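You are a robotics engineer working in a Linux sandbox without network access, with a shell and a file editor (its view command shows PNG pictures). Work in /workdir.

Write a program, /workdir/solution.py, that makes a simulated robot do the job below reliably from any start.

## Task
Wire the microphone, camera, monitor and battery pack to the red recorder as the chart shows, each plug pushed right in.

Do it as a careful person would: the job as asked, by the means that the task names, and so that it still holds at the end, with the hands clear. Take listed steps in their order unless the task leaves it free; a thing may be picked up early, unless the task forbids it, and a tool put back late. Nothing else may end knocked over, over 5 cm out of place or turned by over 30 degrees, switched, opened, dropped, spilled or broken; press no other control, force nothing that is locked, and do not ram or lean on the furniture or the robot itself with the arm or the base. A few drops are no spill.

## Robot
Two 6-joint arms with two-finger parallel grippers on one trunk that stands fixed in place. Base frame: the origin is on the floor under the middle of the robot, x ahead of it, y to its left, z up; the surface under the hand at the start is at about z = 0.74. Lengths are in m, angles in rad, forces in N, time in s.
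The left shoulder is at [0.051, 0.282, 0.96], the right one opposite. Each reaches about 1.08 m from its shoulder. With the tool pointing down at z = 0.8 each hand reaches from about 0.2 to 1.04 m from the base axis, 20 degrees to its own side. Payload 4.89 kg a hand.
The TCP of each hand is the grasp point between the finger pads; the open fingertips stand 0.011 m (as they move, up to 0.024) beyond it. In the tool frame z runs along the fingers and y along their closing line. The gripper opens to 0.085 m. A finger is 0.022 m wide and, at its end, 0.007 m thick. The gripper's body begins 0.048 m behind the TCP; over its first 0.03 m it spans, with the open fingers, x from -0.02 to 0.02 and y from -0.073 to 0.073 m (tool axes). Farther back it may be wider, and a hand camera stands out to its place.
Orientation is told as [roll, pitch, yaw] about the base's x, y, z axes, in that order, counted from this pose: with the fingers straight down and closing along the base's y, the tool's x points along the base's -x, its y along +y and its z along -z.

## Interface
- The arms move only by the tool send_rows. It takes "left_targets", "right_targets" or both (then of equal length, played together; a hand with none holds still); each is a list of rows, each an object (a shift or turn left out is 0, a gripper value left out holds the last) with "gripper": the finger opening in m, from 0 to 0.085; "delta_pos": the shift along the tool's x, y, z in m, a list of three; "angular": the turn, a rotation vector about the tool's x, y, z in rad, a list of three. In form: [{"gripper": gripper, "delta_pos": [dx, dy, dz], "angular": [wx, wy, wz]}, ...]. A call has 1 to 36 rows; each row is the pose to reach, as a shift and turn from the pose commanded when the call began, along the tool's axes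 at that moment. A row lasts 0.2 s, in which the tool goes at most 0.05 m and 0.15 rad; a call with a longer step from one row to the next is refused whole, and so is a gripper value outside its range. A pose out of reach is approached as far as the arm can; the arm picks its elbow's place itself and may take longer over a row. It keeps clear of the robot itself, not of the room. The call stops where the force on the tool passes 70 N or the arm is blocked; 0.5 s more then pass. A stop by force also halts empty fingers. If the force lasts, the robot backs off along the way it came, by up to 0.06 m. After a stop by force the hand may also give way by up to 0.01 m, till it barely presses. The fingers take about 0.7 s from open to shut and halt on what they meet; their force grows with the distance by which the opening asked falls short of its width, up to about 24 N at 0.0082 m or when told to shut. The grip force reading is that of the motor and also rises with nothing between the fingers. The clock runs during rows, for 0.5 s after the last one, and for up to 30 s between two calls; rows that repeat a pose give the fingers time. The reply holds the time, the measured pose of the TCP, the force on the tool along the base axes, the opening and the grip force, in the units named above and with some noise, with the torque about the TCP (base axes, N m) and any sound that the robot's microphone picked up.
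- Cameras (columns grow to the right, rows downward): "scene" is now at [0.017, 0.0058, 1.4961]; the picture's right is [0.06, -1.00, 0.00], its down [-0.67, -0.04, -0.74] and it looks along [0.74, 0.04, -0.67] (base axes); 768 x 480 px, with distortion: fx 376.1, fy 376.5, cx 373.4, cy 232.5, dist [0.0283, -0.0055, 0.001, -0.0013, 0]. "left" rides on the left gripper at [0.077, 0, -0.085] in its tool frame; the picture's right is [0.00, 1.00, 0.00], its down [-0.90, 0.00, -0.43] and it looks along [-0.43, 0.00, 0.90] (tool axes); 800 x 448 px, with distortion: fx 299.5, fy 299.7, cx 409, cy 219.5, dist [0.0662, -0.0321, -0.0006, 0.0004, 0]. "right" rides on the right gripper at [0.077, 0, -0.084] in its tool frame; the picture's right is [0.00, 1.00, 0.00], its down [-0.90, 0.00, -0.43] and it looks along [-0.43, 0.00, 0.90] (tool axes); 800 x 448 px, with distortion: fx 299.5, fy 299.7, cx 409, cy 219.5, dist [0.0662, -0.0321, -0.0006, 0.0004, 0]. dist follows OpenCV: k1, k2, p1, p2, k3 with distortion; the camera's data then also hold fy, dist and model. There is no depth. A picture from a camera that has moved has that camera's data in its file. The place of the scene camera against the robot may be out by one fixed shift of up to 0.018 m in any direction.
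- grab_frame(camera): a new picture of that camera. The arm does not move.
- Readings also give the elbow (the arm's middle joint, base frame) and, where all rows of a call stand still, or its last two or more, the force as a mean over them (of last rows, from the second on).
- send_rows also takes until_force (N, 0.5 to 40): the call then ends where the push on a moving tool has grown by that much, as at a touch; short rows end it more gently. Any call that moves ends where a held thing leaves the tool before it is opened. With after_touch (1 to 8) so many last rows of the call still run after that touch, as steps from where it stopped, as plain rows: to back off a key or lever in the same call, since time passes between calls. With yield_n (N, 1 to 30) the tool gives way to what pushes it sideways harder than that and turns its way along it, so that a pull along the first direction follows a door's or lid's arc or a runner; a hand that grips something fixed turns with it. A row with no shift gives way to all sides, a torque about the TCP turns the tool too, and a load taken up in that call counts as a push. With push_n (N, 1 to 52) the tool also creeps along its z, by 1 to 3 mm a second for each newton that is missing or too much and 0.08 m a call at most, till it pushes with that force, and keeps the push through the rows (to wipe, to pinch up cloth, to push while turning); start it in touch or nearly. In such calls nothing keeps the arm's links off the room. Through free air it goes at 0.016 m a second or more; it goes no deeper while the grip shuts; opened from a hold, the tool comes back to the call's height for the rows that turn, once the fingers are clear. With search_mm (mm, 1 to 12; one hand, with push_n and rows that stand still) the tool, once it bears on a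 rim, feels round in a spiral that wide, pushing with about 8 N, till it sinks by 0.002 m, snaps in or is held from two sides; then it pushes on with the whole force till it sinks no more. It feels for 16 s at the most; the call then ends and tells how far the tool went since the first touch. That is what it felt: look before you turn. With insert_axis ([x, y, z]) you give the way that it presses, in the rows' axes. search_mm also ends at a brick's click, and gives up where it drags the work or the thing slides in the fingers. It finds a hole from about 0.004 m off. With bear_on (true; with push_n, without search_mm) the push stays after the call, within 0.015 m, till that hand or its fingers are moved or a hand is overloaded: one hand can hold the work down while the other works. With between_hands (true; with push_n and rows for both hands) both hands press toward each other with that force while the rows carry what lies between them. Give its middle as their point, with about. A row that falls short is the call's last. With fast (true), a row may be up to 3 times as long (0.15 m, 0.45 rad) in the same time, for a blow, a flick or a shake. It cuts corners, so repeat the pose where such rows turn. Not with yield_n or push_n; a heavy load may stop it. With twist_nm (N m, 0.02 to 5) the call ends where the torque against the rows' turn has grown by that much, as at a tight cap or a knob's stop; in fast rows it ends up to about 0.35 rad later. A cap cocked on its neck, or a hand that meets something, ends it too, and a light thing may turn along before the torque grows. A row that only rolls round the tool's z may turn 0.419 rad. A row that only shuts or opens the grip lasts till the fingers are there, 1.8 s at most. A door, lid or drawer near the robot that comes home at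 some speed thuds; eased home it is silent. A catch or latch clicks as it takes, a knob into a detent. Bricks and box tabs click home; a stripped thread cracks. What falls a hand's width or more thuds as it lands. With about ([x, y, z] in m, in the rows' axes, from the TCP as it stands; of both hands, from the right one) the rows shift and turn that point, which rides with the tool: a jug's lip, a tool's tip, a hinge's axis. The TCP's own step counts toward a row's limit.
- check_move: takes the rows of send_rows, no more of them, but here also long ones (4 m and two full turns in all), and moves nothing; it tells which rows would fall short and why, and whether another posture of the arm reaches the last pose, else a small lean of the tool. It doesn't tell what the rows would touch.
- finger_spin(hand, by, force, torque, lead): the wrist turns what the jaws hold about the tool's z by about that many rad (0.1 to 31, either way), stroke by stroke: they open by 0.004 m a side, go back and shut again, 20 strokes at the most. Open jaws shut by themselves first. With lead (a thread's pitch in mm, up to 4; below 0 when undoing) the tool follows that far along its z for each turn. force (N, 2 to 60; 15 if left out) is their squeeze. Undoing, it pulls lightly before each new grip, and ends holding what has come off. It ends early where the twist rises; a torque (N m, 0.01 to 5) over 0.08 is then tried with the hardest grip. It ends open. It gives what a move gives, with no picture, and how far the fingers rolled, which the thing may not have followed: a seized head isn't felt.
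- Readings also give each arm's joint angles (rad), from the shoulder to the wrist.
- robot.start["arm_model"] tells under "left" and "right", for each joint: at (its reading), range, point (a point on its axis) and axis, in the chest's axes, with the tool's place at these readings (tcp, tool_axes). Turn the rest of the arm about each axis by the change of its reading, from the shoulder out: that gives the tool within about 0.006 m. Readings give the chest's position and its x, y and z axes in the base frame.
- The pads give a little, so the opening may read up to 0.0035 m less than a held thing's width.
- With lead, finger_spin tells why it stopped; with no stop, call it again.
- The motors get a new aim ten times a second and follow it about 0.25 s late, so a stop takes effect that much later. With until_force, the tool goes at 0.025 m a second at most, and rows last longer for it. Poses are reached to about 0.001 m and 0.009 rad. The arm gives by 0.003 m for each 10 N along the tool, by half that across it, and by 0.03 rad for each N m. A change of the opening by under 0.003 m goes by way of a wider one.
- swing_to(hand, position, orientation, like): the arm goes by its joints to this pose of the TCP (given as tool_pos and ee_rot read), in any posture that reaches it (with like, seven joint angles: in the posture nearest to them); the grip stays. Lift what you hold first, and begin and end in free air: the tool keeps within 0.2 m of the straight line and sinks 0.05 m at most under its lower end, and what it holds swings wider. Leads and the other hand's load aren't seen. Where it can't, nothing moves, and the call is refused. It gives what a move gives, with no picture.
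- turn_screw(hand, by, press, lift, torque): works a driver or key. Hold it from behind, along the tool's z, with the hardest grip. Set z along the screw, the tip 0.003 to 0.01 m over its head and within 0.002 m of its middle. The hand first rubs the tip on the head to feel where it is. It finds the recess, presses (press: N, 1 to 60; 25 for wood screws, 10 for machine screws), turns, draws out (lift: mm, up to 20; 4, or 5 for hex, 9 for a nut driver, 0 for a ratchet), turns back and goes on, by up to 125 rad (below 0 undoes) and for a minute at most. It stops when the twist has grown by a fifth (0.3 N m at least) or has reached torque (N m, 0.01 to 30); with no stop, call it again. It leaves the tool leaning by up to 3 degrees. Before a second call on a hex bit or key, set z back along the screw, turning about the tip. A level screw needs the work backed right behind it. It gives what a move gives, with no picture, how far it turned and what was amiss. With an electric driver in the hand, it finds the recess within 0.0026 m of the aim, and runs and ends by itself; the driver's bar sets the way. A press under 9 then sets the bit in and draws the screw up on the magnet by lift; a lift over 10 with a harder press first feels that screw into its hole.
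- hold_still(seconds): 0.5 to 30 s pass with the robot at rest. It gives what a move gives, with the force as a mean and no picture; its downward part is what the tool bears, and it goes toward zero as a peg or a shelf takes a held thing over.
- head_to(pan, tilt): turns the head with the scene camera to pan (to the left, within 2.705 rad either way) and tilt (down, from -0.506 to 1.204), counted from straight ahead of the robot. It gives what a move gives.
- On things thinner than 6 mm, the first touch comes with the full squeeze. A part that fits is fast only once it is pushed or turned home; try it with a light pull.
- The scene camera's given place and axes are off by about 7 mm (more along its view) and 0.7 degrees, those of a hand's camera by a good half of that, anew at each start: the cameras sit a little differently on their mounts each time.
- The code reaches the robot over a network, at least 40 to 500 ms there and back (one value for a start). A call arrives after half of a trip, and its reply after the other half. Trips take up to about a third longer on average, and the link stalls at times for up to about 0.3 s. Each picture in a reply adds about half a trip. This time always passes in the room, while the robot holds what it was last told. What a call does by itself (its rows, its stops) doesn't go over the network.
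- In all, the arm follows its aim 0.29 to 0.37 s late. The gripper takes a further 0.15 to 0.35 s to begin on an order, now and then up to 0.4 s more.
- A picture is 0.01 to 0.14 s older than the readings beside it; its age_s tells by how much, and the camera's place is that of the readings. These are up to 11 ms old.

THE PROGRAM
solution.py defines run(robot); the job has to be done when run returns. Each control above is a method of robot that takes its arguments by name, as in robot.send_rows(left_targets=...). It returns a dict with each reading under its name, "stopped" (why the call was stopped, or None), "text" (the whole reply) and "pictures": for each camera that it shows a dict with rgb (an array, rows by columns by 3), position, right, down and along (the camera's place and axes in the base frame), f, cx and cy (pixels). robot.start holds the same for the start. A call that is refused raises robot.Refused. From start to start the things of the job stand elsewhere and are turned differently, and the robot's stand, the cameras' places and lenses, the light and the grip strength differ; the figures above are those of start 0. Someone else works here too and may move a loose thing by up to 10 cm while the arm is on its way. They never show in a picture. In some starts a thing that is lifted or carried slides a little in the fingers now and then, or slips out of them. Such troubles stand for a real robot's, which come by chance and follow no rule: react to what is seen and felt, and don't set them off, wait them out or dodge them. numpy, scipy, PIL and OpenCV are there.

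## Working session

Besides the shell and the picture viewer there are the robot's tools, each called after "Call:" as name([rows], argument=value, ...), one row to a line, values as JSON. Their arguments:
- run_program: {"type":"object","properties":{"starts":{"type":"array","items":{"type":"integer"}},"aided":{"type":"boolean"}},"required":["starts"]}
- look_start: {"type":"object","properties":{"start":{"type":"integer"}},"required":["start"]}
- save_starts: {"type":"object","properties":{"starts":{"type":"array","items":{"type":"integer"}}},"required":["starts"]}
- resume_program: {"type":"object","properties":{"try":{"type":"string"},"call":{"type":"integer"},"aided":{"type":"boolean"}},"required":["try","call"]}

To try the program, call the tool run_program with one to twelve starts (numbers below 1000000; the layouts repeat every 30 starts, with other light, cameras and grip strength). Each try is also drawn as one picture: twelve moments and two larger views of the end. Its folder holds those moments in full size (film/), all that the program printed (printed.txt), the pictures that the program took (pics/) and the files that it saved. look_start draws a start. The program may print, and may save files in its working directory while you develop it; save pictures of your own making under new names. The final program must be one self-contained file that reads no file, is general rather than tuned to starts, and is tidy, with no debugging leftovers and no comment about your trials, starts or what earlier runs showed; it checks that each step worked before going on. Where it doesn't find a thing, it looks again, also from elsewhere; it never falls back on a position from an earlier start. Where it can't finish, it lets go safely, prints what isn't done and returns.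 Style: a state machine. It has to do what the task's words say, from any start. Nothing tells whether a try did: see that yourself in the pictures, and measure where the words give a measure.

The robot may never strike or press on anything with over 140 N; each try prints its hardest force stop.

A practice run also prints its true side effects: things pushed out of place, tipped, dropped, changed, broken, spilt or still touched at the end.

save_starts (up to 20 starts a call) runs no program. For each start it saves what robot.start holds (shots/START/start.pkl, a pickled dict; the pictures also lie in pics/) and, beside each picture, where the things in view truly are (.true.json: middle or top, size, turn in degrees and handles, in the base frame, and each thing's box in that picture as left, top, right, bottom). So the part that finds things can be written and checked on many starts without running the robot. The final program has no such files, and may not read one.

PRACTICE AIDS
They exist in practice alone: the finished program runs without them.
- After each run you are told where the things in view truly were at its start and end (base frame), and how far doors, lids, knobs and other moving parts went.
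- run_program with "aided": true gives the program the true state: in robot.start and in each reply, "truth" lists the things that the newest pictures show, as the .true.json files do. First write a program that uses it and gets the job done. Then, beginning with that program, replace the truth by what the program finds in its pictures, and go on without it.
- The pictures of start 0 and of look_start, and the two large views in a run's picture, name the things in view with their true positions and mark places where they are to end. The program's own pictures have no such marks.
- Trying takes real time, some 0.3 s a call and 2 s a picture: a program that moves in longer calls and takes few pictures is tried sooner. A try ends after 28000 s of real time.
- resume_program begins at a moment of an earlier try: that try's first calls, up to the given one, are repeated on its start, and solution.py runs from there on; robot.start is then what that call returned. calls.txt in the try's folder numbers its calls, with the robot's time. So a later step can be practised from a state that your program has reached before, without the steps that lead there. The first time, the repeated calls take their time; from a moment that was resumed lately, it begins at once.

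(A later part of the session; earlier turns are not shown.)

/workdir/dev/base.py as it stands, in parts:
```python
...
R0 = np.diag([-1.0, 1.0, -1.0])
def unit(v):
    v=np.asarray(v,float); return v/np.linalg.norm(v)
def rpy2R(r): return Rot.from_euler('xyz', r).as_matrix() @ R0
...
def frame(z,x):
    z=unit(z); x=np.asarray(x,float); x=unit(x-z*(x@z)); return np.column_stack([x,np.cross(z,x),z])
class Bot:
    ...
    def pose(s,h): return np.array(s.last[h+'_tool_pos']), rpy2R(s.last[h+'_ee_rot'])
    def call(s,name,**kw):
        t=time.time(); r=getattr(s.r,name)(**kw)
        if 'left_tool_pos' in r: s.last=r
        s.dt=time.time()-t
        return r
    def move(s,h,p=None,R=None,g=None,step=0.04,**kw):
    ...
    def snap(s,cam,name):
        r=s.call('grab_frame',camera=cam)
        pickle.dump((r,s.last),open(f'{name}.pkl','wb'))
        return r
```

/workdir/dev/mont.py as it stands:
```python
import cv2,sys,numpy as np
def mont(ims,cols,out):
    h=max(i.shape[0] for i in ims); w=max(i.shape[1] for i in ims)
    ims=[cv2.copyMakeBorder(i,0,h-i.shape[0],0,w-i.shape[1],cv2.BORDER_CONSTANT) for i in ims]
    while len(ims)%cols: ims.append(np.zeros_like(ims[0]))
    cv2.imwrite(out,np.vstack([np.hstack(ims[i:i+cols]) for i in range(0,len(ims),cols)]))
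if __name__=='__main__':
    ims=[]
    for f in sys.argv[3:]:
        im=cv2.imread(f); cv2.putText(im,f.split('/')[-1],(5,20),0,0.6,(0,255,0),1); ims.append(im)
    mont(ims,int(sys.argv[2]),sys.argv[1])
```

View /workdir/view/a.png

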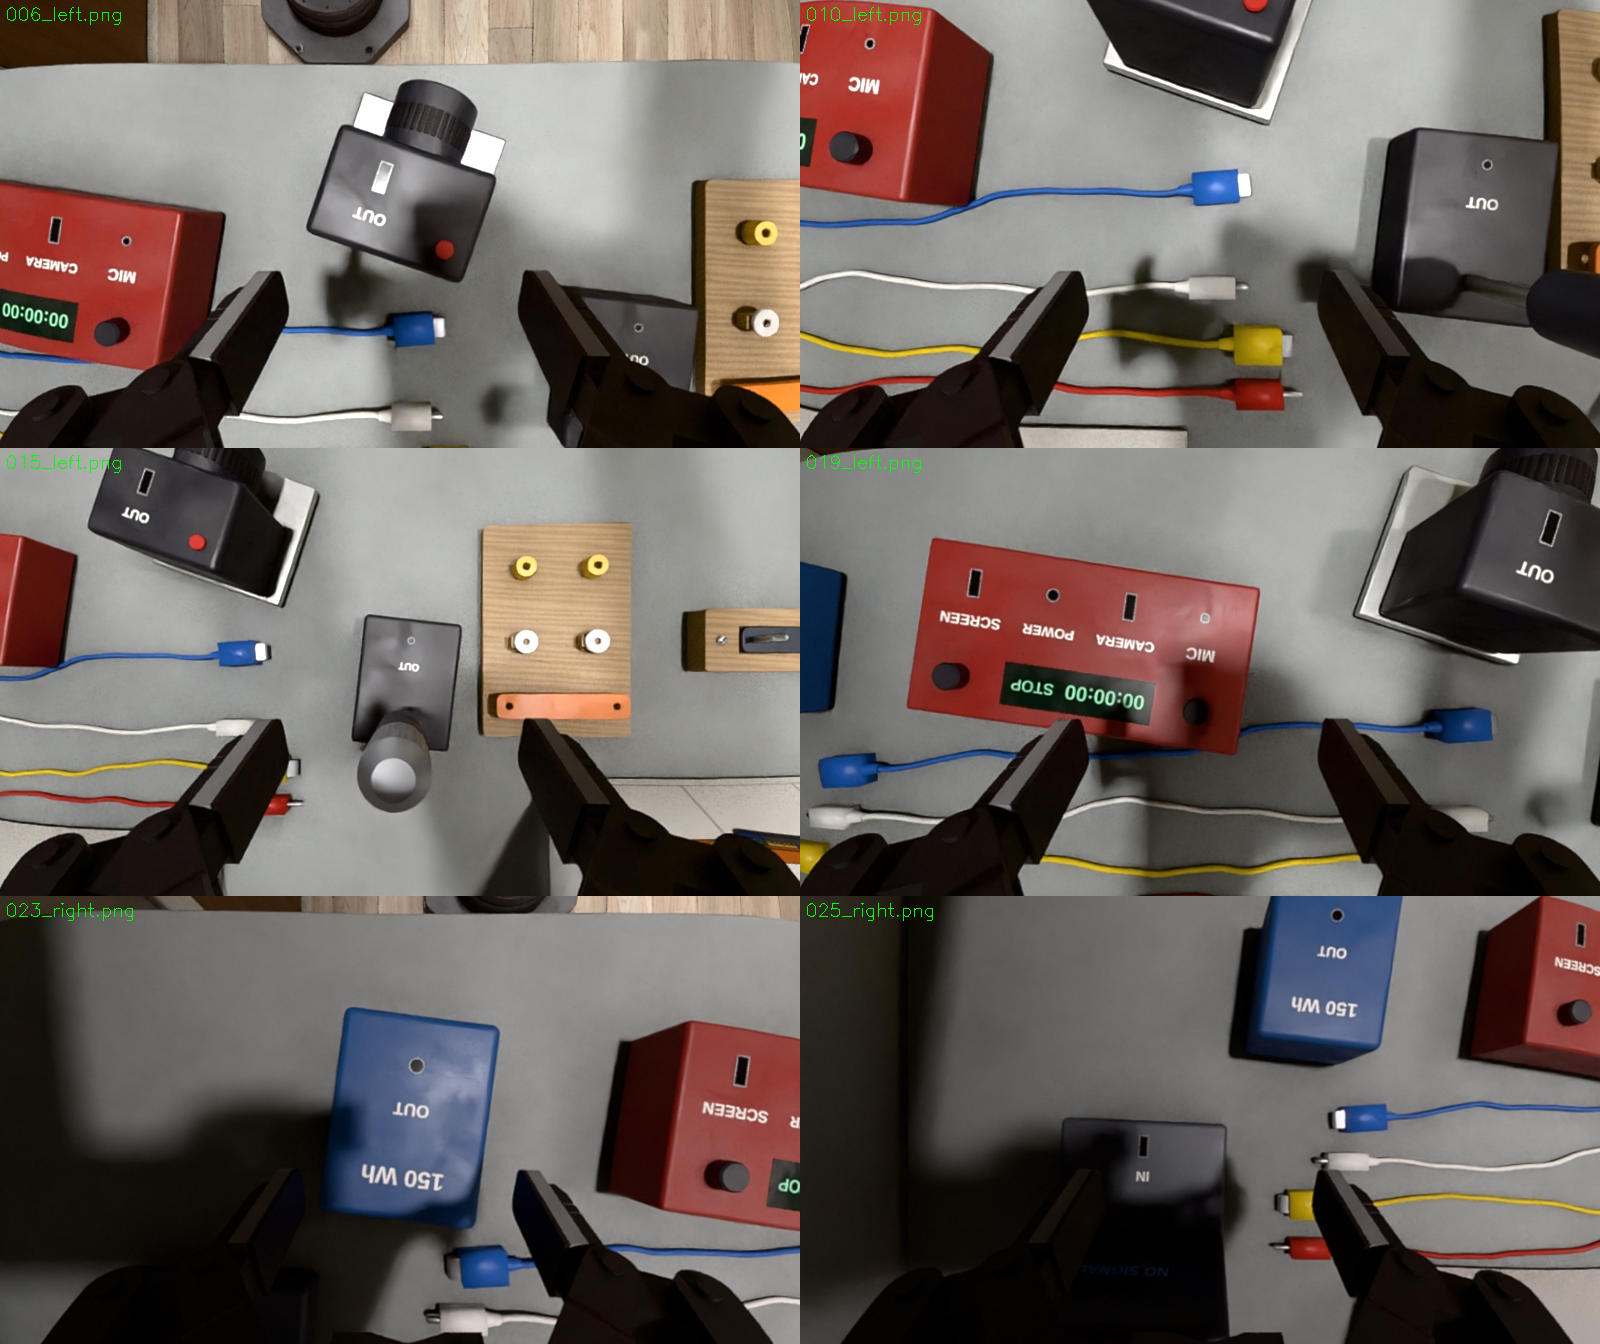

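```bash
cd /workdir; cat > dev/kin0.py <<'E'
import pickle,numpy as np
from scipy.spatial.transform import Rotation as Rot
np.set_printoptions(precision=4,suppress=True,linewidth=150)
for s in (0,1,7):
  d=pickle.load(open(f'shots/{s}/start.pkl','rb'))
  for h in ('left','right'):
    m=d['arm_model'][h]; q=np.array(m['at']); P=np.array(m['point']); A=np.array(m['axis']); tcp=np.array(m['tcp']); T=np.array(m['tool_axes']).T
    # bring to zero config
    P=P.copy();A=A.copy()
    for i in range(7):
        if i==2: continue
        R=Rot.from_rotvec(-A[i]*q[i]).as_matrix(); o=P[i].copy()
        for j in range(i+1,7):
            P[j]=o+R@(P[j]-o); A[j]=R@A[j]
        tcp=o+R@(tcp-o); T=R@T
    if s==0: print(s,h); print(np.hstack([P,A])); 
    print(tcp,T.ravel(),d['chest position'],d['pictures'][h]['f'],d['pictures'][h]['cx'],d['pictures'][h]['cy'],d['pictures'][h]['dist'])
E
python3 dev/kin0.py
python3 - <<'E'
import cv2,numpy as np,sys
sys.path.insert(0,'/workdir/dev')
from mont import mont
a=cv2.imread('/workdir/runs/004_start0/pics/010_left.png')
b=cv2.imread('/workdir/runs/004_start0/pics/019_left.png')
z=lambda im,x,y,w,h,k: cv2.resize(im[y:y+h,x:x+w],None,fx=k,fy=k,interpolation=cv2.INTER_CUBIC)
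mont([z(a,360,155,160,65,5),z(a,360,255,160,65,5),z(a,380,315,160,100,5),z(b,150,110,280,100,2.8)],2,'/workdir/view/a.png')
E
```

```text
0 left
[[ 0.06    0.42    0.      0.      0.     -1.    ]
 [ 0.06    0.282   0.      0.0001  1.      0.    ]
 [ 0.06    0.282   0.      0.      0.      0.    ]
 [ 0.06    0.413   0.425   0.0001  1.     -0.    ]
 [ 0.06    0.413   0.817  -0.0001 -1.     -0.    ]
 [ 0.06    0.286   0.817   1.     -0.0001  0.0001]
 [ 0.16    0.186   0.817   0.0001  1.      0.    ]]
[0.16  0.044 0.817] [-1.      0.     -0.0001  0.0001  0.     -1.     -0.     -1.     -0.    ] [-0.0002, -0.0001, 0.9599] 299.5 409.0 219.5 [ 0.0662 -0.0321 -0.0006  0.0004  0.    ]
0 right
[[ 0.06   -0.42    0.      0.      0.      1.    ]
 [ 0.06   -0.282   0.     -0.      1.      0.    ]
 [ 0.06   -0.282   0.      0.      0.      0.    ]
 [ 0.0601 -0.4131  0.425  -0.      1.      0.    ]
 [ 0.06   -0.413   0.8169  0.     -1.      0.    ]
 [ 0.0601 -0.2859  0.8169 -1.     -0.      0.0002]
 [ 0.1601 -0.1859  0.8169 -0.      1.      0.    ]]
[ 0.1601 -0.0439  0.8169] [-1.  0. -0. -0. -0.  1.  0.  1.  0.] [-0.0002, -0.0001, 0.9599] 299.5 409.0 219.5 [ 0.0662 -0.0321 -0.0006  0.0004  0.    ]
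[0.1601 0.0439 0.817 ] [-1.     -0.0002 -0.      0.      0.     -1.      0.0002 -1.     -0.    ] [-0.0001, 0.0001, 0.9601] 299.5 409.0 219.5 [ 0.0662 -0.0321 -0.0006  0.0004  0.    ]
[ 0.16   -0.0441  0.817 ] [-1.      0.0001 -0.0001 -0.0001 -0.      1.      0.0001  1.      0.    ] [-0.0001, 0.0001, 0.9601] 299.5 409.0 219.5 [ 0.0662 -0.0321 -0.0006  0.0004  0.    ]
[0.16   0.0439 0.817 ] [-1. -0.  0. -0.  0. -1.  0. -1. -0.] [-0.0001, 0.0, 0.96] 299.5 409.0 219.5 [ 0.0662 -0.0321 -0.0006  0.0004  0.    ]
[ 0.1601 -0.0439  0.8169] [-1.      0.0001 -0.0001 -0.0001 -0.      1.      0.0001  1.      0.    ] [-0.0001, 0.0, 0.96] 299.5 409.0 219.5 [ 0.0662 -0.0321 -0.0006  0.0004  0.    ]
```

View /workdir/view/a.png

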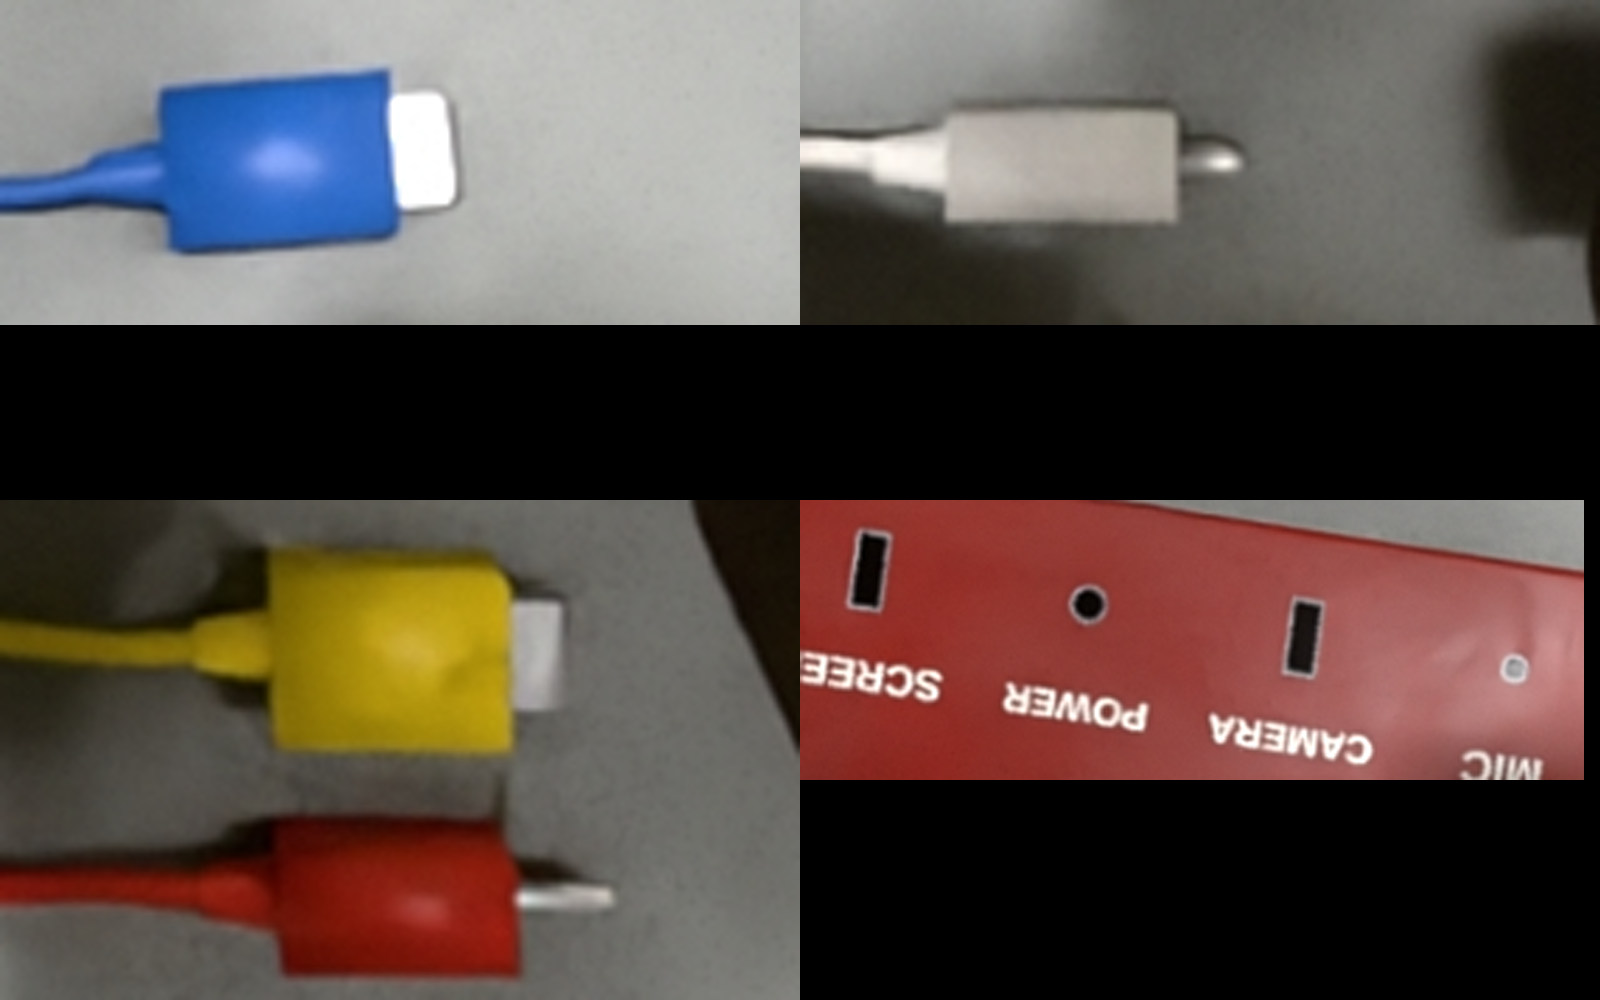

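View /workdir/runs/004_start0/film.png

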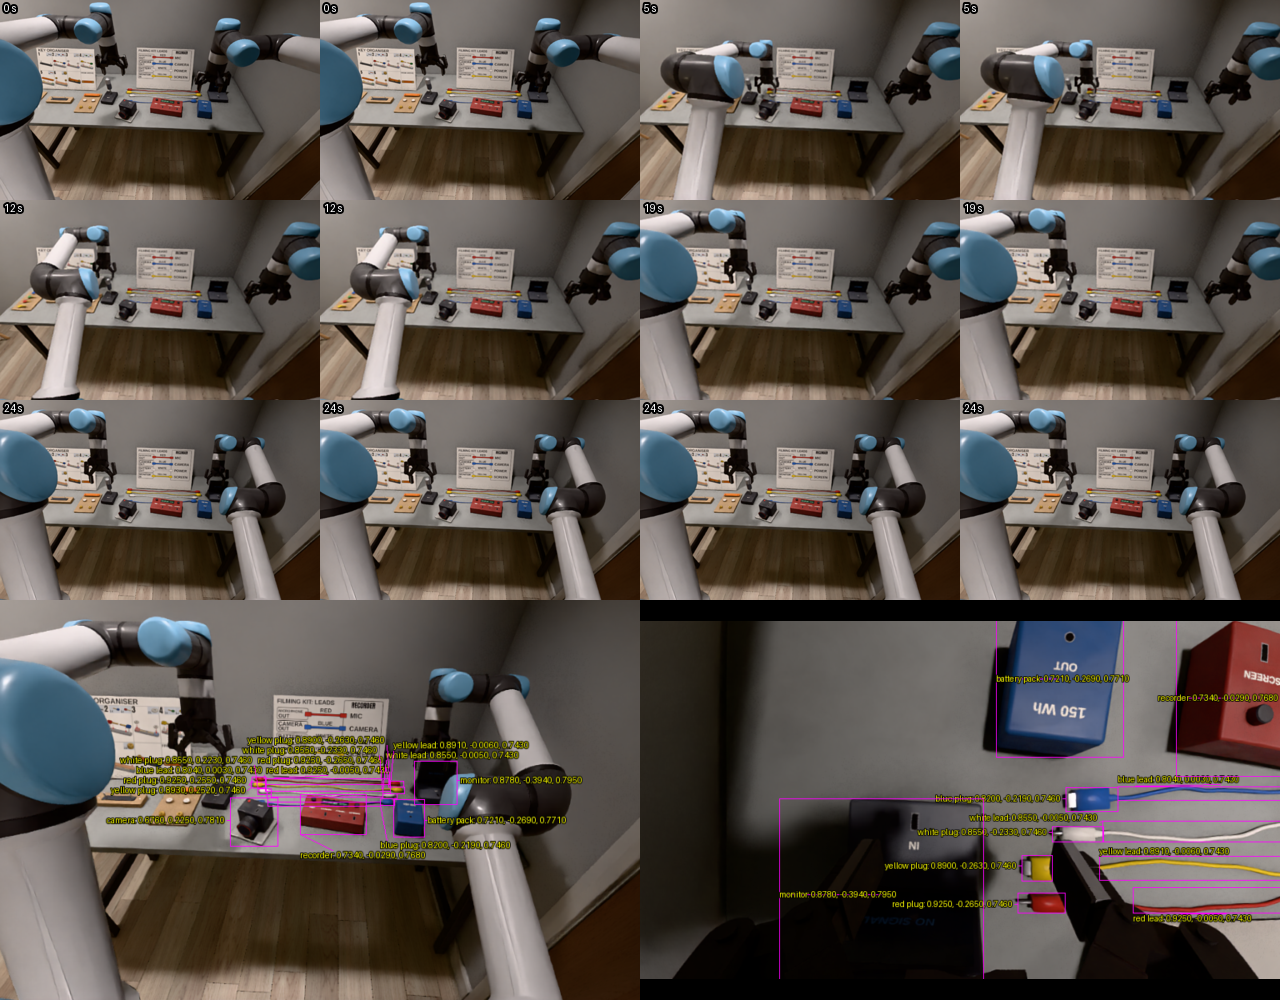

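```bash
cd /workdir; cat >> dev/base.py <<'E'
MIR=np.diag([1.,-1.,1.])
BASE=np.array([0.06,0.42,0.96])
def ik(h,p,R):
    p=np.asarray(p,float)
    if h=='right': p=MIR@p; R=MIR@R@MIR
    w=p-0.242*R[:,2]-BASE
    r=np.hypot(w[0],w[1]); phi=np.arctan2(w[1],w[0])+np.arcsin(0.134/r)
    Z=Rot.from_euler('z',phi).as_matrix(); Rs=Z.T@R; ws=Z.T@w; z=Rs[:,2]
    q5=np.arccos(-z[1]); psi=np.arctan2(-z[0],-z[2])
    x,zz=ws[0]-0.1*np.cos(psi),ws[2]+0.1*np.sin(psi)
    c=(x*x+zz*zz-0.425**2-0.392**2)/(2*0.425*0.392)
    if abs(c)>1: return None
    q3=np.arccos(c); q1=np.arctan2(x,zz)-np.arctan2(0.392*np.sin(q3),0.425+0.392*np.cos(q3))
    tx=(Rot.from_euler('y',psi)*Rot.from_euler('x',q5)).as_matrix().T@Rs[:,0]
    q6=np.arctan2(tx[2],-tx[0])
    return np.array([-phi,q1,0,q3,q1+q3-psi,q5,q6])
CAM=np.array([0.077,0,-0.085]); CA=np.arctan2(0.43,0.90)
def campose(eye,tgt,down):
    a=unit(np.asarray(tgt,float)-eye); d=np.asarray(down,float); d=unit(d-a*(d@a))
    z=np.cos(CA)*a-np.sin(CA)*d; x=-np.sin(CA)*a-np.cos(CA)*d
    R=frame(z,x); return np.asarray(eye,float)-R@CAM,R
E
cat > dev/t1.py <<'E'
exec(open('dev/base.py').read())
np.set_printoptions(precision=3,suppress=True)
d=pickle.load(open('shots/0/start.pkl','rb'))
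for h in ('left','right'): print(ik(h,d[h+'_tool_pos'],R0),d[h+'_joint angles'])
for n in ['cam','mon']:
    r,l=pickle.load(open(f'runs/004_start0/{n}.pkl','rb'))
    for h in ('left','right'): print(ik(h,l[h+'_tool_pos'],rpy2R(l[h+'_ee_rot'])),l[h+'_joint angles'])
for e,t,dn in [([0.6,0.2,1.12],[0.6,-0.1,1.05],[0,0,-1]),([0.6,0.2,1.12],[0.6,-0.1,1.05],[0,0,1]),([0.6,0.2,1.12],[0.6,-0.1,1.05],[1,0,0]),([0.85,0.3,0.95],[1.0,0.18,0.76],[0,0,-1])]:
    p,R=campose(np.array(e),t,dn); print(p,R[:,2],ik('left',p,R))
E
python3 dev/t1.py
cat dev/base.py > solution.py; cat >> solution.py <<'E'
def run(robot):
    b=Bot(robot)
    def look(h,eye,tgt,dn,name):
        p,R=campose(np.array(eye,float),tgt,dn); q=ik(h,p,R); print(name,p,q)
        if q is None: return
        b.move(h,p,R); b.snap(h,name); print(b.last[h+'_joint angles'])
    b.move('right',[0.6,-0.15,1.0],R0,g=0.085)
    look('left',[0.6,0.17,1.1],[0.6,-0.15,1.1],[1,0,0],'g1')
    b.move('right',[0.6,-0.15,1.0],Rot.from_euler('z',-np.pi/2).as_matrix()@R0,g=0.085); b.snap('left','g2')
    b.move('right',g=0.02); b.call('hold_still',seconds=1); b.snap('left','g3'); b.snap('scene','g4')
    b.move('right',[0.5,-0.3,1.1],R0)
    look('left',[0.6,0.25,1.1],[0.7,0.25,0.74],[1,0,0],'s0')
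    look('left',[0.85,0.25,1.05],[1.05,0.18,0.74],[1,-0.3,0],'c1')
    look('left',[0.85,0.0,1.05],[1.05,0.0,0.74],[1,0,0],'c2')
    look('left',[0.95,0.3,1.05],[1.08,0.18,0.74],[1,-1,0],'c3')
    b.move('left',[0.5,0.35,1.1],R0)
    look('right',[0.93,-0.33,1.05],[1.08,-0.3,0.74],[1,0,0],'c4')
    b.move('right',[0.5,-0.3,1.1],R0)
E
```

```text
[0.063 0.273 0.    1.446 1.72  1.571 0.063] [0.063, 0.274, 0.0, 1.447, 1.719, 1.571, 0.063]
[0.135 0.148 0.    1.677 1.826 1.571 0.135] [0.134, 0.148, 0.0, 1.677, 1.826, 1.571, 0.134]
[0.086 0.857 0.    0.96  1.376 1.538 0.079] [0.086, 0.855, 0.0, 0.962, 1.377, 1.538, 0.079]
[-0.265 -0.152  0.     1.948  1.796  1.571 -0.265] [-0.264, -0.154, 0.0, 1.95, 1.796, 1.571, -0.264]
[-0.02   0.383  0.     1.292  1.241  1.577 -0.021] [-0.019, 0.384, 0.0, 1.292, 1.241, 1.578, -0.021]
None [-0.066, 1.337, 0.0, 0.019, 0.922, 1.595, -0.063]
[0.6   0.1   1.063] [ 0.    -0.977  0.215] [-0.095  0.765  0.     1.389 -0.581  0.236 -1.154]
[0.6   0.086 1.127] [ 0.    -0.781 -0.625] [ 0.021  0.154  0.     1.686  1.867  0.675 -1.537]
[0.633 0.093 1.095] [-0.431 -0.879 -0.205] [-0.029  0.62   0.     1.131  0.602  0.524 -1.1  ]
[0.893 0.266 0.849] [ 0.738 -0.59  -0.328] [-0.188  1.069  0.     1.474  3.623  0.77   2.775]
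```

Call:
run_program(starts=[11], aided=true)

```text
start 11: the program ran to its end; ended at 24 s after 16 calls; force stops 0; side effects: none; picture: runs/005_start11/film.png
truly, at the start (base frame, m): red lead middle [1.068, -0.08, 0.745]; red plug middle [1.052, 0.18, 0.746], turned 5.0 degrees; red plug middle [1.085, -0.339, 0.746], turned 4.0 degrees; blue lead middle [0.906, -0.026, 0.743]; blue plug middle [0.918, 0.196, 0.746], turned -3.0 degrees; blue plug middle [0.894, -0.248, 0.746], turned -3.0 degrees; white lead middle [0.949, -0.028, 0.743]; white plug middle [0.952, 0.2, 0.746], turned -1.0 degrees; white plug middle [0.945, -0.255, 0.746], turned -1.0 degrees; yellow lead middle [0.99, -0.067, 0.743]; yellow plug middle [0.992, 0.191, 0.746], turned 0.0 degrees; yellow plug middle [0.989, -0.324, 0.746], turned 0.0 degrees; battery pack middle [0.794, -0.275, 0.771], turned -117.0 degrees; camera middle [0.785, 0.139, 0.781], turned -72.0 degrees; recorder middle [0.831, -0.089, 0.767], turned -98.0 degrees
truly, at the end (base frame, m): red lead middle [1.068, -0.08, 0.745]; red plug middle [1.052, 0.18, 0.746], turned 5.0 degrees; red plug middle [1.085, -0.339, 0.746], turned 4.0 degrees; blue lead middle [0.906, -0.026, 0.743]; blue plug middle [0.918, 0.196, 0.746], turned -3.0 degrees; blue plug middle [0.894, -0.248, 0.746], turned -3.0 degrees; white lead middle [0.949, -0.028, 0.743]; white plug middle [0.952, 0.2, 0.746], turned -1.0 degrees; white plug middle [0.945, -0.255, 0.746], turned -1.0 degrees; yellow lead middle [0.99, -0.067, 0.743]; yellow plug middle [0.992, 0.191, 0.746], turned 0.0 degrees; yellow plug middle [0.989, -0.324, 0.746], turned 0.0 degrees; battery pack middle [0.794, -0.275, 0.771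], turned -117.0 degrees
g1 [0.63283383 0.06010942 1.1       ] [ 0.01111181  0.75958917  0.          0.98601332  0.17480617  0.43460051
 -1.57079633]
[0.009, 0.75, 0.0, 0.997, 0.187, 0.433, -1.566]
s0 [0.66104753 0.25       1.00290623] [0.05559682 0.415685   0.         1.38736037 1.62854449 1.56113414
 0.05475164]
[0.056, 0.412, 0.0, 1.391, 1.63, 1.56, 0.052]
c1 [0.9346703  0.22226918 0.97777852] [ 0.05443367  1.0073081   0.          0.52348581  1.67272251  1.5052538
 -0.22999194]
[0.054, 1.009, 0.0, 0.515, 1.662, 1.508, -0.23]
c2 [0.9371648  0.         0.97545942] None
c3 [1.00993122 0.24262311 0.97081578] None
c4 [ 1.00726519 -0.32183566  0.96563511] None
```

```bash
cd /workdir/runs/005_start11/pics; ls *.png; python3 /workdir/dev/mont.py /workdir/view/a.png 2 $(ls *.png | grep -v ^000)
```

```text
000_left.png
000_right.png
000_scene.png
003_left.png
006_left.png
009_left.png
010_scene.png
014_left.png
016_left.png
```

View /workdir/view/a.png

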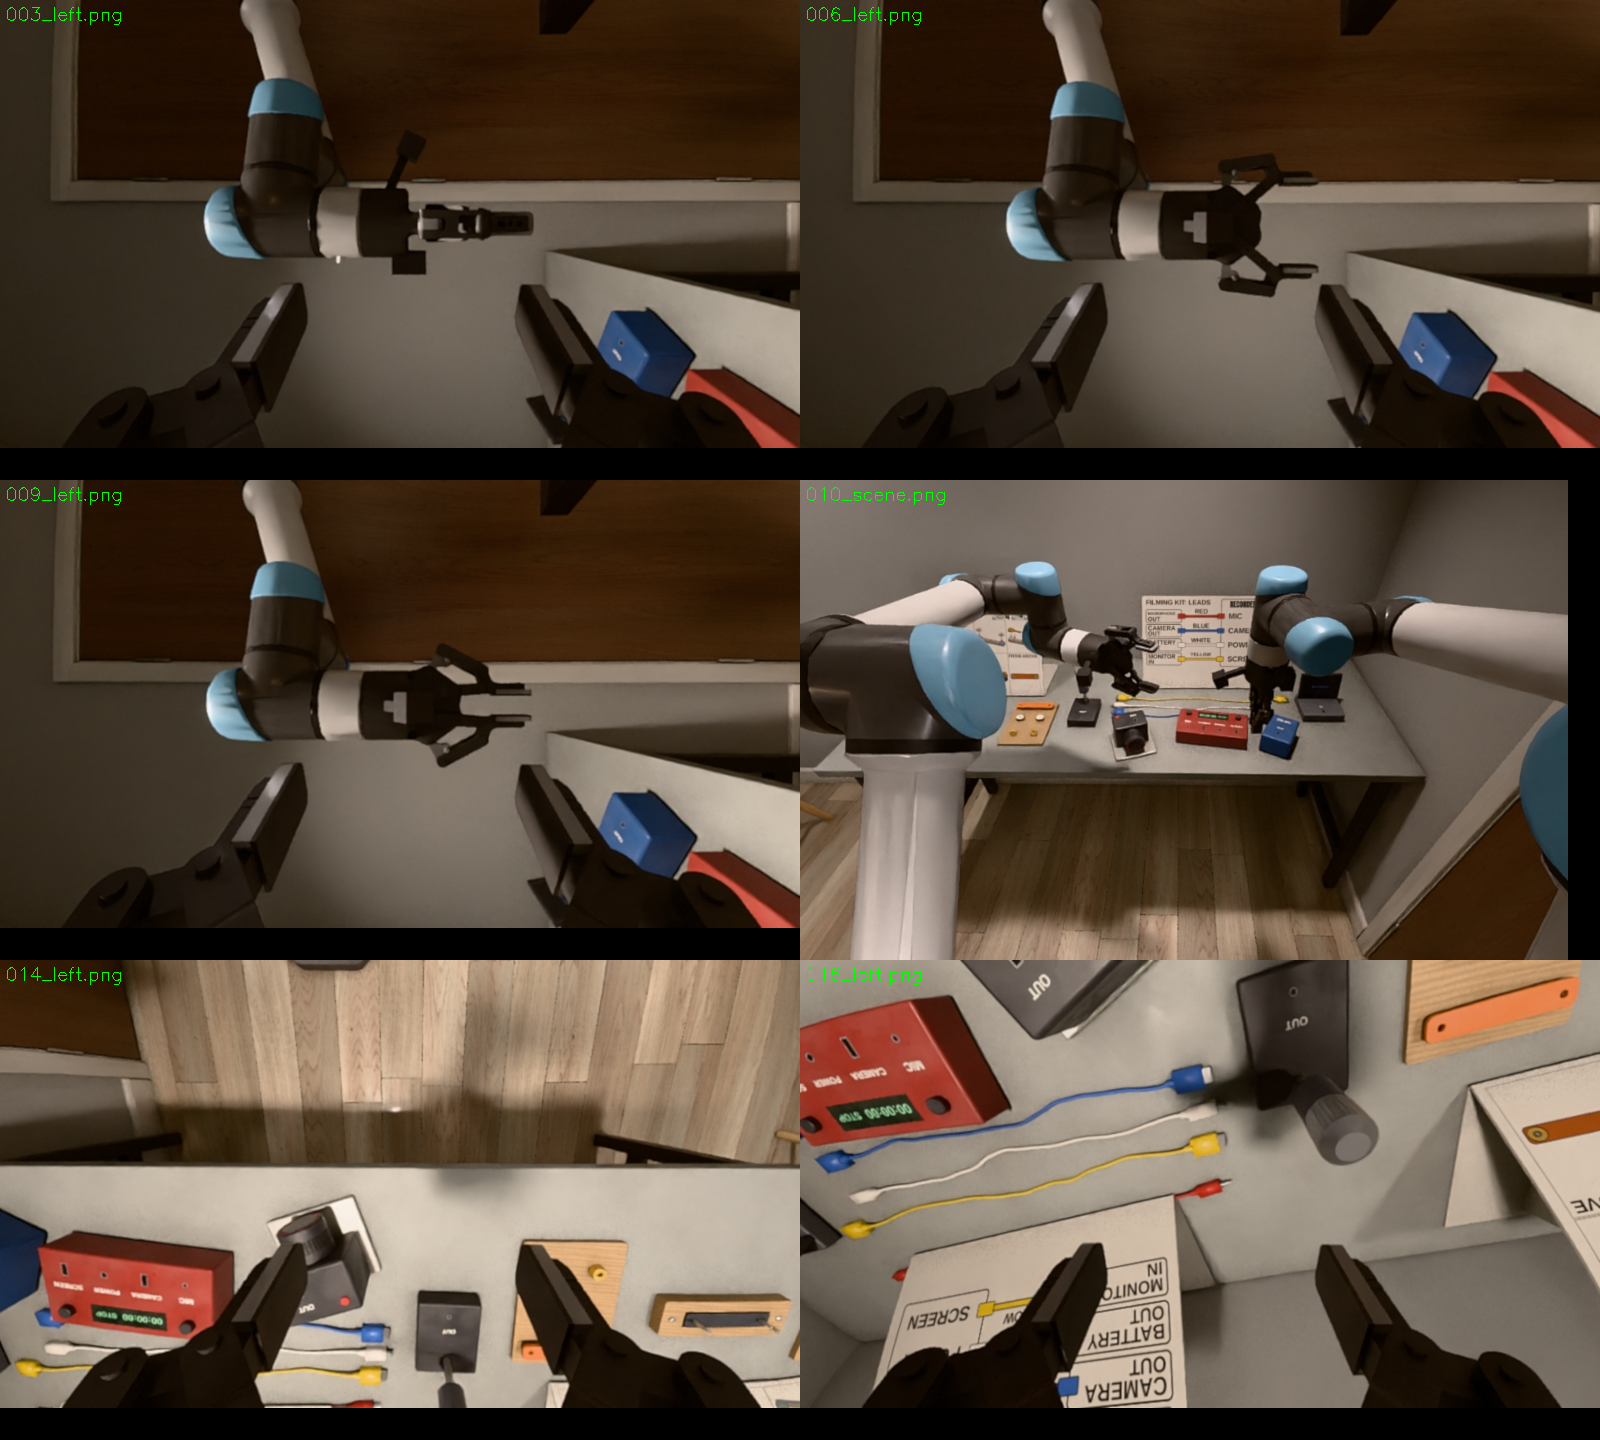

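```bash
cd /workdir; cat > dev/vis.py <<'E'
import cv2,pickle,json,numpy as np
def proj(pic,P):
    P=np.asarray(P,float); d=P-pic['position']
    z=d@pic['along']; x=d@pic['right']/z; y=d@pic['down']/z
    k1,k2,p1,p2,k3=pic['dist']; r2=x*x+y*y; g=1+r2*(k1+r2*(k2+r2*k3))
    u=x*g+2*p1*x*y+p2*(r2+2*x*x); v=y*g+p1*(r2+2*y*y)+2*p2*x*y
    return np.stack([pic['f']*u+pic['cx'],pic['fy']*v+pic['cy']],-1)
def ray(pic,uv):
    K=np.array([[pic['f'],0,pic['cx']],[0,pic['fy'],pic['cy']],[0,0,1]])
    n=cv2.undistortPoints(np.asarray(uv,float).reshape(-1,1,2),K,np.asarray(pic['dist'],float)).reshape(-1,2)
    return n[:,:1]*pic['right']+n[:,1:]*pic['down']+pic['along']
def onz(pic,uv,z):
    r=ray(pic,uv); return pic['position']+r*((z-pic['position'][2])/r[:,2:])
def rect(pic,o,eu,ev,u0,u1,v0,v1,res,grid=None,gain=1):
    u=np.arange(u0,u1,res); v=np.arange(v0,v1,res)
    P=np.asarray(o)+u[None,:,None]*np.asarray(eu)+v[:,None,None]*np.asarray(ev)
    m=proj(pic,P).astype(np.float32)
    im=cv2.remap(pic['rgb'][...,::-1],m[...,0],m[...,1],cv2.INTER_CUBIC)
    if gain!=1: im=(255*(im/255.)**(1/gain)).astype(np.uint8)
    if grid:
        for a in np.arange(np.ceil(u0/grid)*grid,u1,grid):
            x=int(round((a-u0)/res)); im[::4,min(x,im.shape[1]-1)]=(0,255,0); cv2.putText(im,'%d'%round(a*1000),(x+2,12),0,0.4,(0,255,255),1)
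        for a in np.arange(np.ceil(v0/grid)*grid,v1,grid):
            x=int(round((a-v0)/res)); im[min(x,im.shape[0]-1),::4]=(0,255,0); cv2.putText(im,'%d'%round(a*1000),(2,x-2),0,0.4,(0,255,255),1)
    return im
def load(f):
    r,l=pickle.load(open(f,'rb')); return list(r['pictures'].values())[0],l,r
def loadpng(f):
    p=json.load(open(f[:-4]+'.json')); p={k:(np.array(v) if isinstance(v,list) else v) for k,v in p.items()}
    p['rgb']=cv2.imread(f)[...,::-1].copy(); return p
E
python3 - <<'E'
import sys; sys.path.insert(0,'dev')
from vis import *; from mont import mont
exec(open('dev/base.py').read())
ims=[]
for n,ax in (('g1',0),('g2',1),('g3',1)):
    p,l,_=load(f'runs/005_start11/{n}.pkl'); o=np.array(l['right_tool_pos']); R=rpy2R(l['right_ee_rot'])
    ims.append(rect(p,o,R[:,2],R[:,ax],-0.33,0.03,-0.09,0.12,0.0005,0.02,gain=2))
mont(ims,2,'view/a.png')
E
```

```text
(no output)
```

View /workdir/view/a.png

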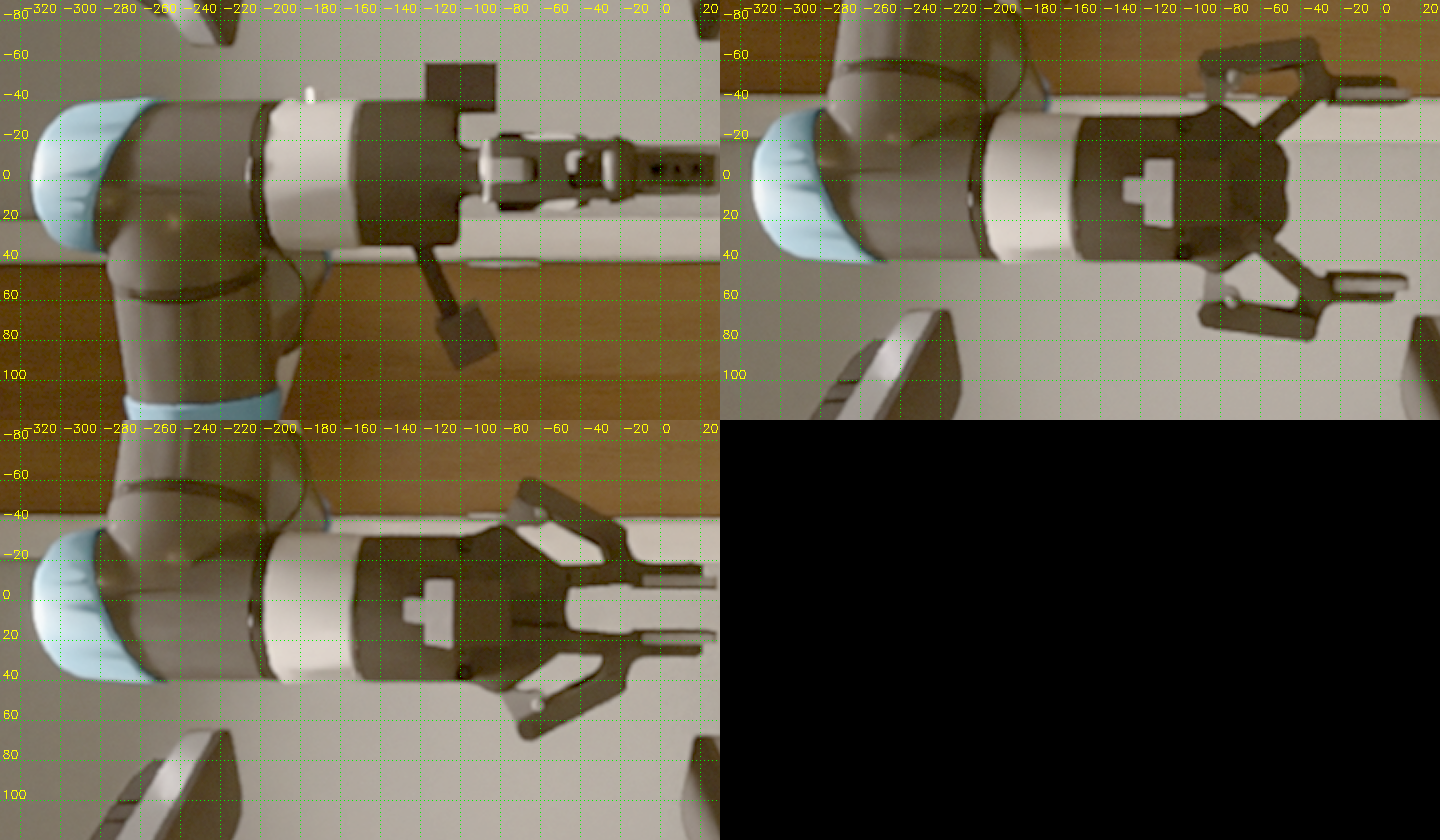

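```bash
cd /workdir; cat >> dev/base.py <<'E'
def move2(b,T,g=None,still=2):
    n=1; rows={}
    for h,(p,R) in T.items():
        p0,Ra=b.cmd[h]; n=max(n,int(np.ceil(np.linalg.norm(np.asarray(p)-p0)/0.045)),int(np.ceil(Rot.from_matrix(Ra.T@R).magnitude()/0.14)))
    for h,(p,R) in T.items():
        p0,Ra=b.cmd[h]; w=Rot.from_matrix(Ra.T@R).as_rotvec(); d=Ra.T@(np.asarray(p)-p0)
        rows[h+'_targets']=[dict(delta_pos=(d*min(i,n)/n).tolist(),angular=(w*min(i,n)/n).tolist(),**({} if g is None else dict(gripper=g))) for i in range(1,n+1+still)]
    r=b.call('send_rows',**rows)
    for h,(p,R) in T.items():
        b.cmd[h]=(np.asarray(p,float),R); pm,Rm=b.pose(h)
        if r['stopped'] or np.linalg.norm(pm-p)>0.004: print('STOP',h,r['stopped'],pm,p); b.cmd[h]=(pm,Rm)
    return r
def E(x,y,z): return Rot.from_euler('zxy',[z,x,y],degrees=True).as_matrix()@R0
E
cat > dev/sv.py <<'E'
VIEWS=[([0.70,0.28,1.02],E(0,0,0)),([0.80,0.16,1.0],E(-25,0,0)),([0.80,0.30,1.0],E(0,0,-80)),([0.84,0.26,1.0],E(0,-25,-40)),([0.78,0.22,1.0],E(0,0,80)),([0.68,0.30,0.98],E(0,25,0))]
def run(robot):
    b=Bot(robot)
    for i,(p,R) in enumerate(VIEWS):
        p=np.array(p)
        move2(b,{'left':(p,R),'right':(MIR@p,MIR@R@MIR)})
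        b.snap('left',f'L{i}'); b.snap('right',f'R{i}')
    move2(b,{'left':([0.45,0.45,1.1],R0),'right':([0.45,-0.4,1.1],R0)})
    b.call('head_to',pan=0,tilt=0.75); b.call('hold_still',seconds=0.5); b.snap('scene','S')
E
cat dev/base.py dev/sv.py > solution.py; python3 -c "
exec(open('solution.py').read())
for p,R in VIEWS: print(R[:,2].round(2),R[:,0].round(2),ik('left',p,R))"
```

```text
[ 0.  0. -1.] [-1.  0.  0.] [0.00936554 0.3863708  0.         1.42046366 1.80683447 1.57079633
 0.00936554]
[ 0.   -0.42 -0.91] [-1.  0.  0.] [0.03195927 0.65979118 0.         1.11122929 1.78591968 1.13470212
 0.03526055]
[ 0.  0. -1.] [-0.17  0.98  0.  ] [-0.01894917  0.6301232   0.          1.09790393  1.72802713  1.57079633
 -1.41521257]
[ 0.42  0.   -0.91] [-0.69  0.64 -0.32] [ 0.03820062  0.56436833  0.          1.37711372  2.3775349   1.58693738
 -0.66350717]
[ 0.  0. -1.] [-0.17 -0.98  0.  ] [0.09065023 0.62376131 0.         1.10836424 1.73212555 1.57079633
 1.48691364]
[-0.42  0.   -0.91] [-0.91  0.    0.42] [-0.01941577  0.60854967  0.          1.13432263  1.30661217  1.57900136
 -0.01759706]
```

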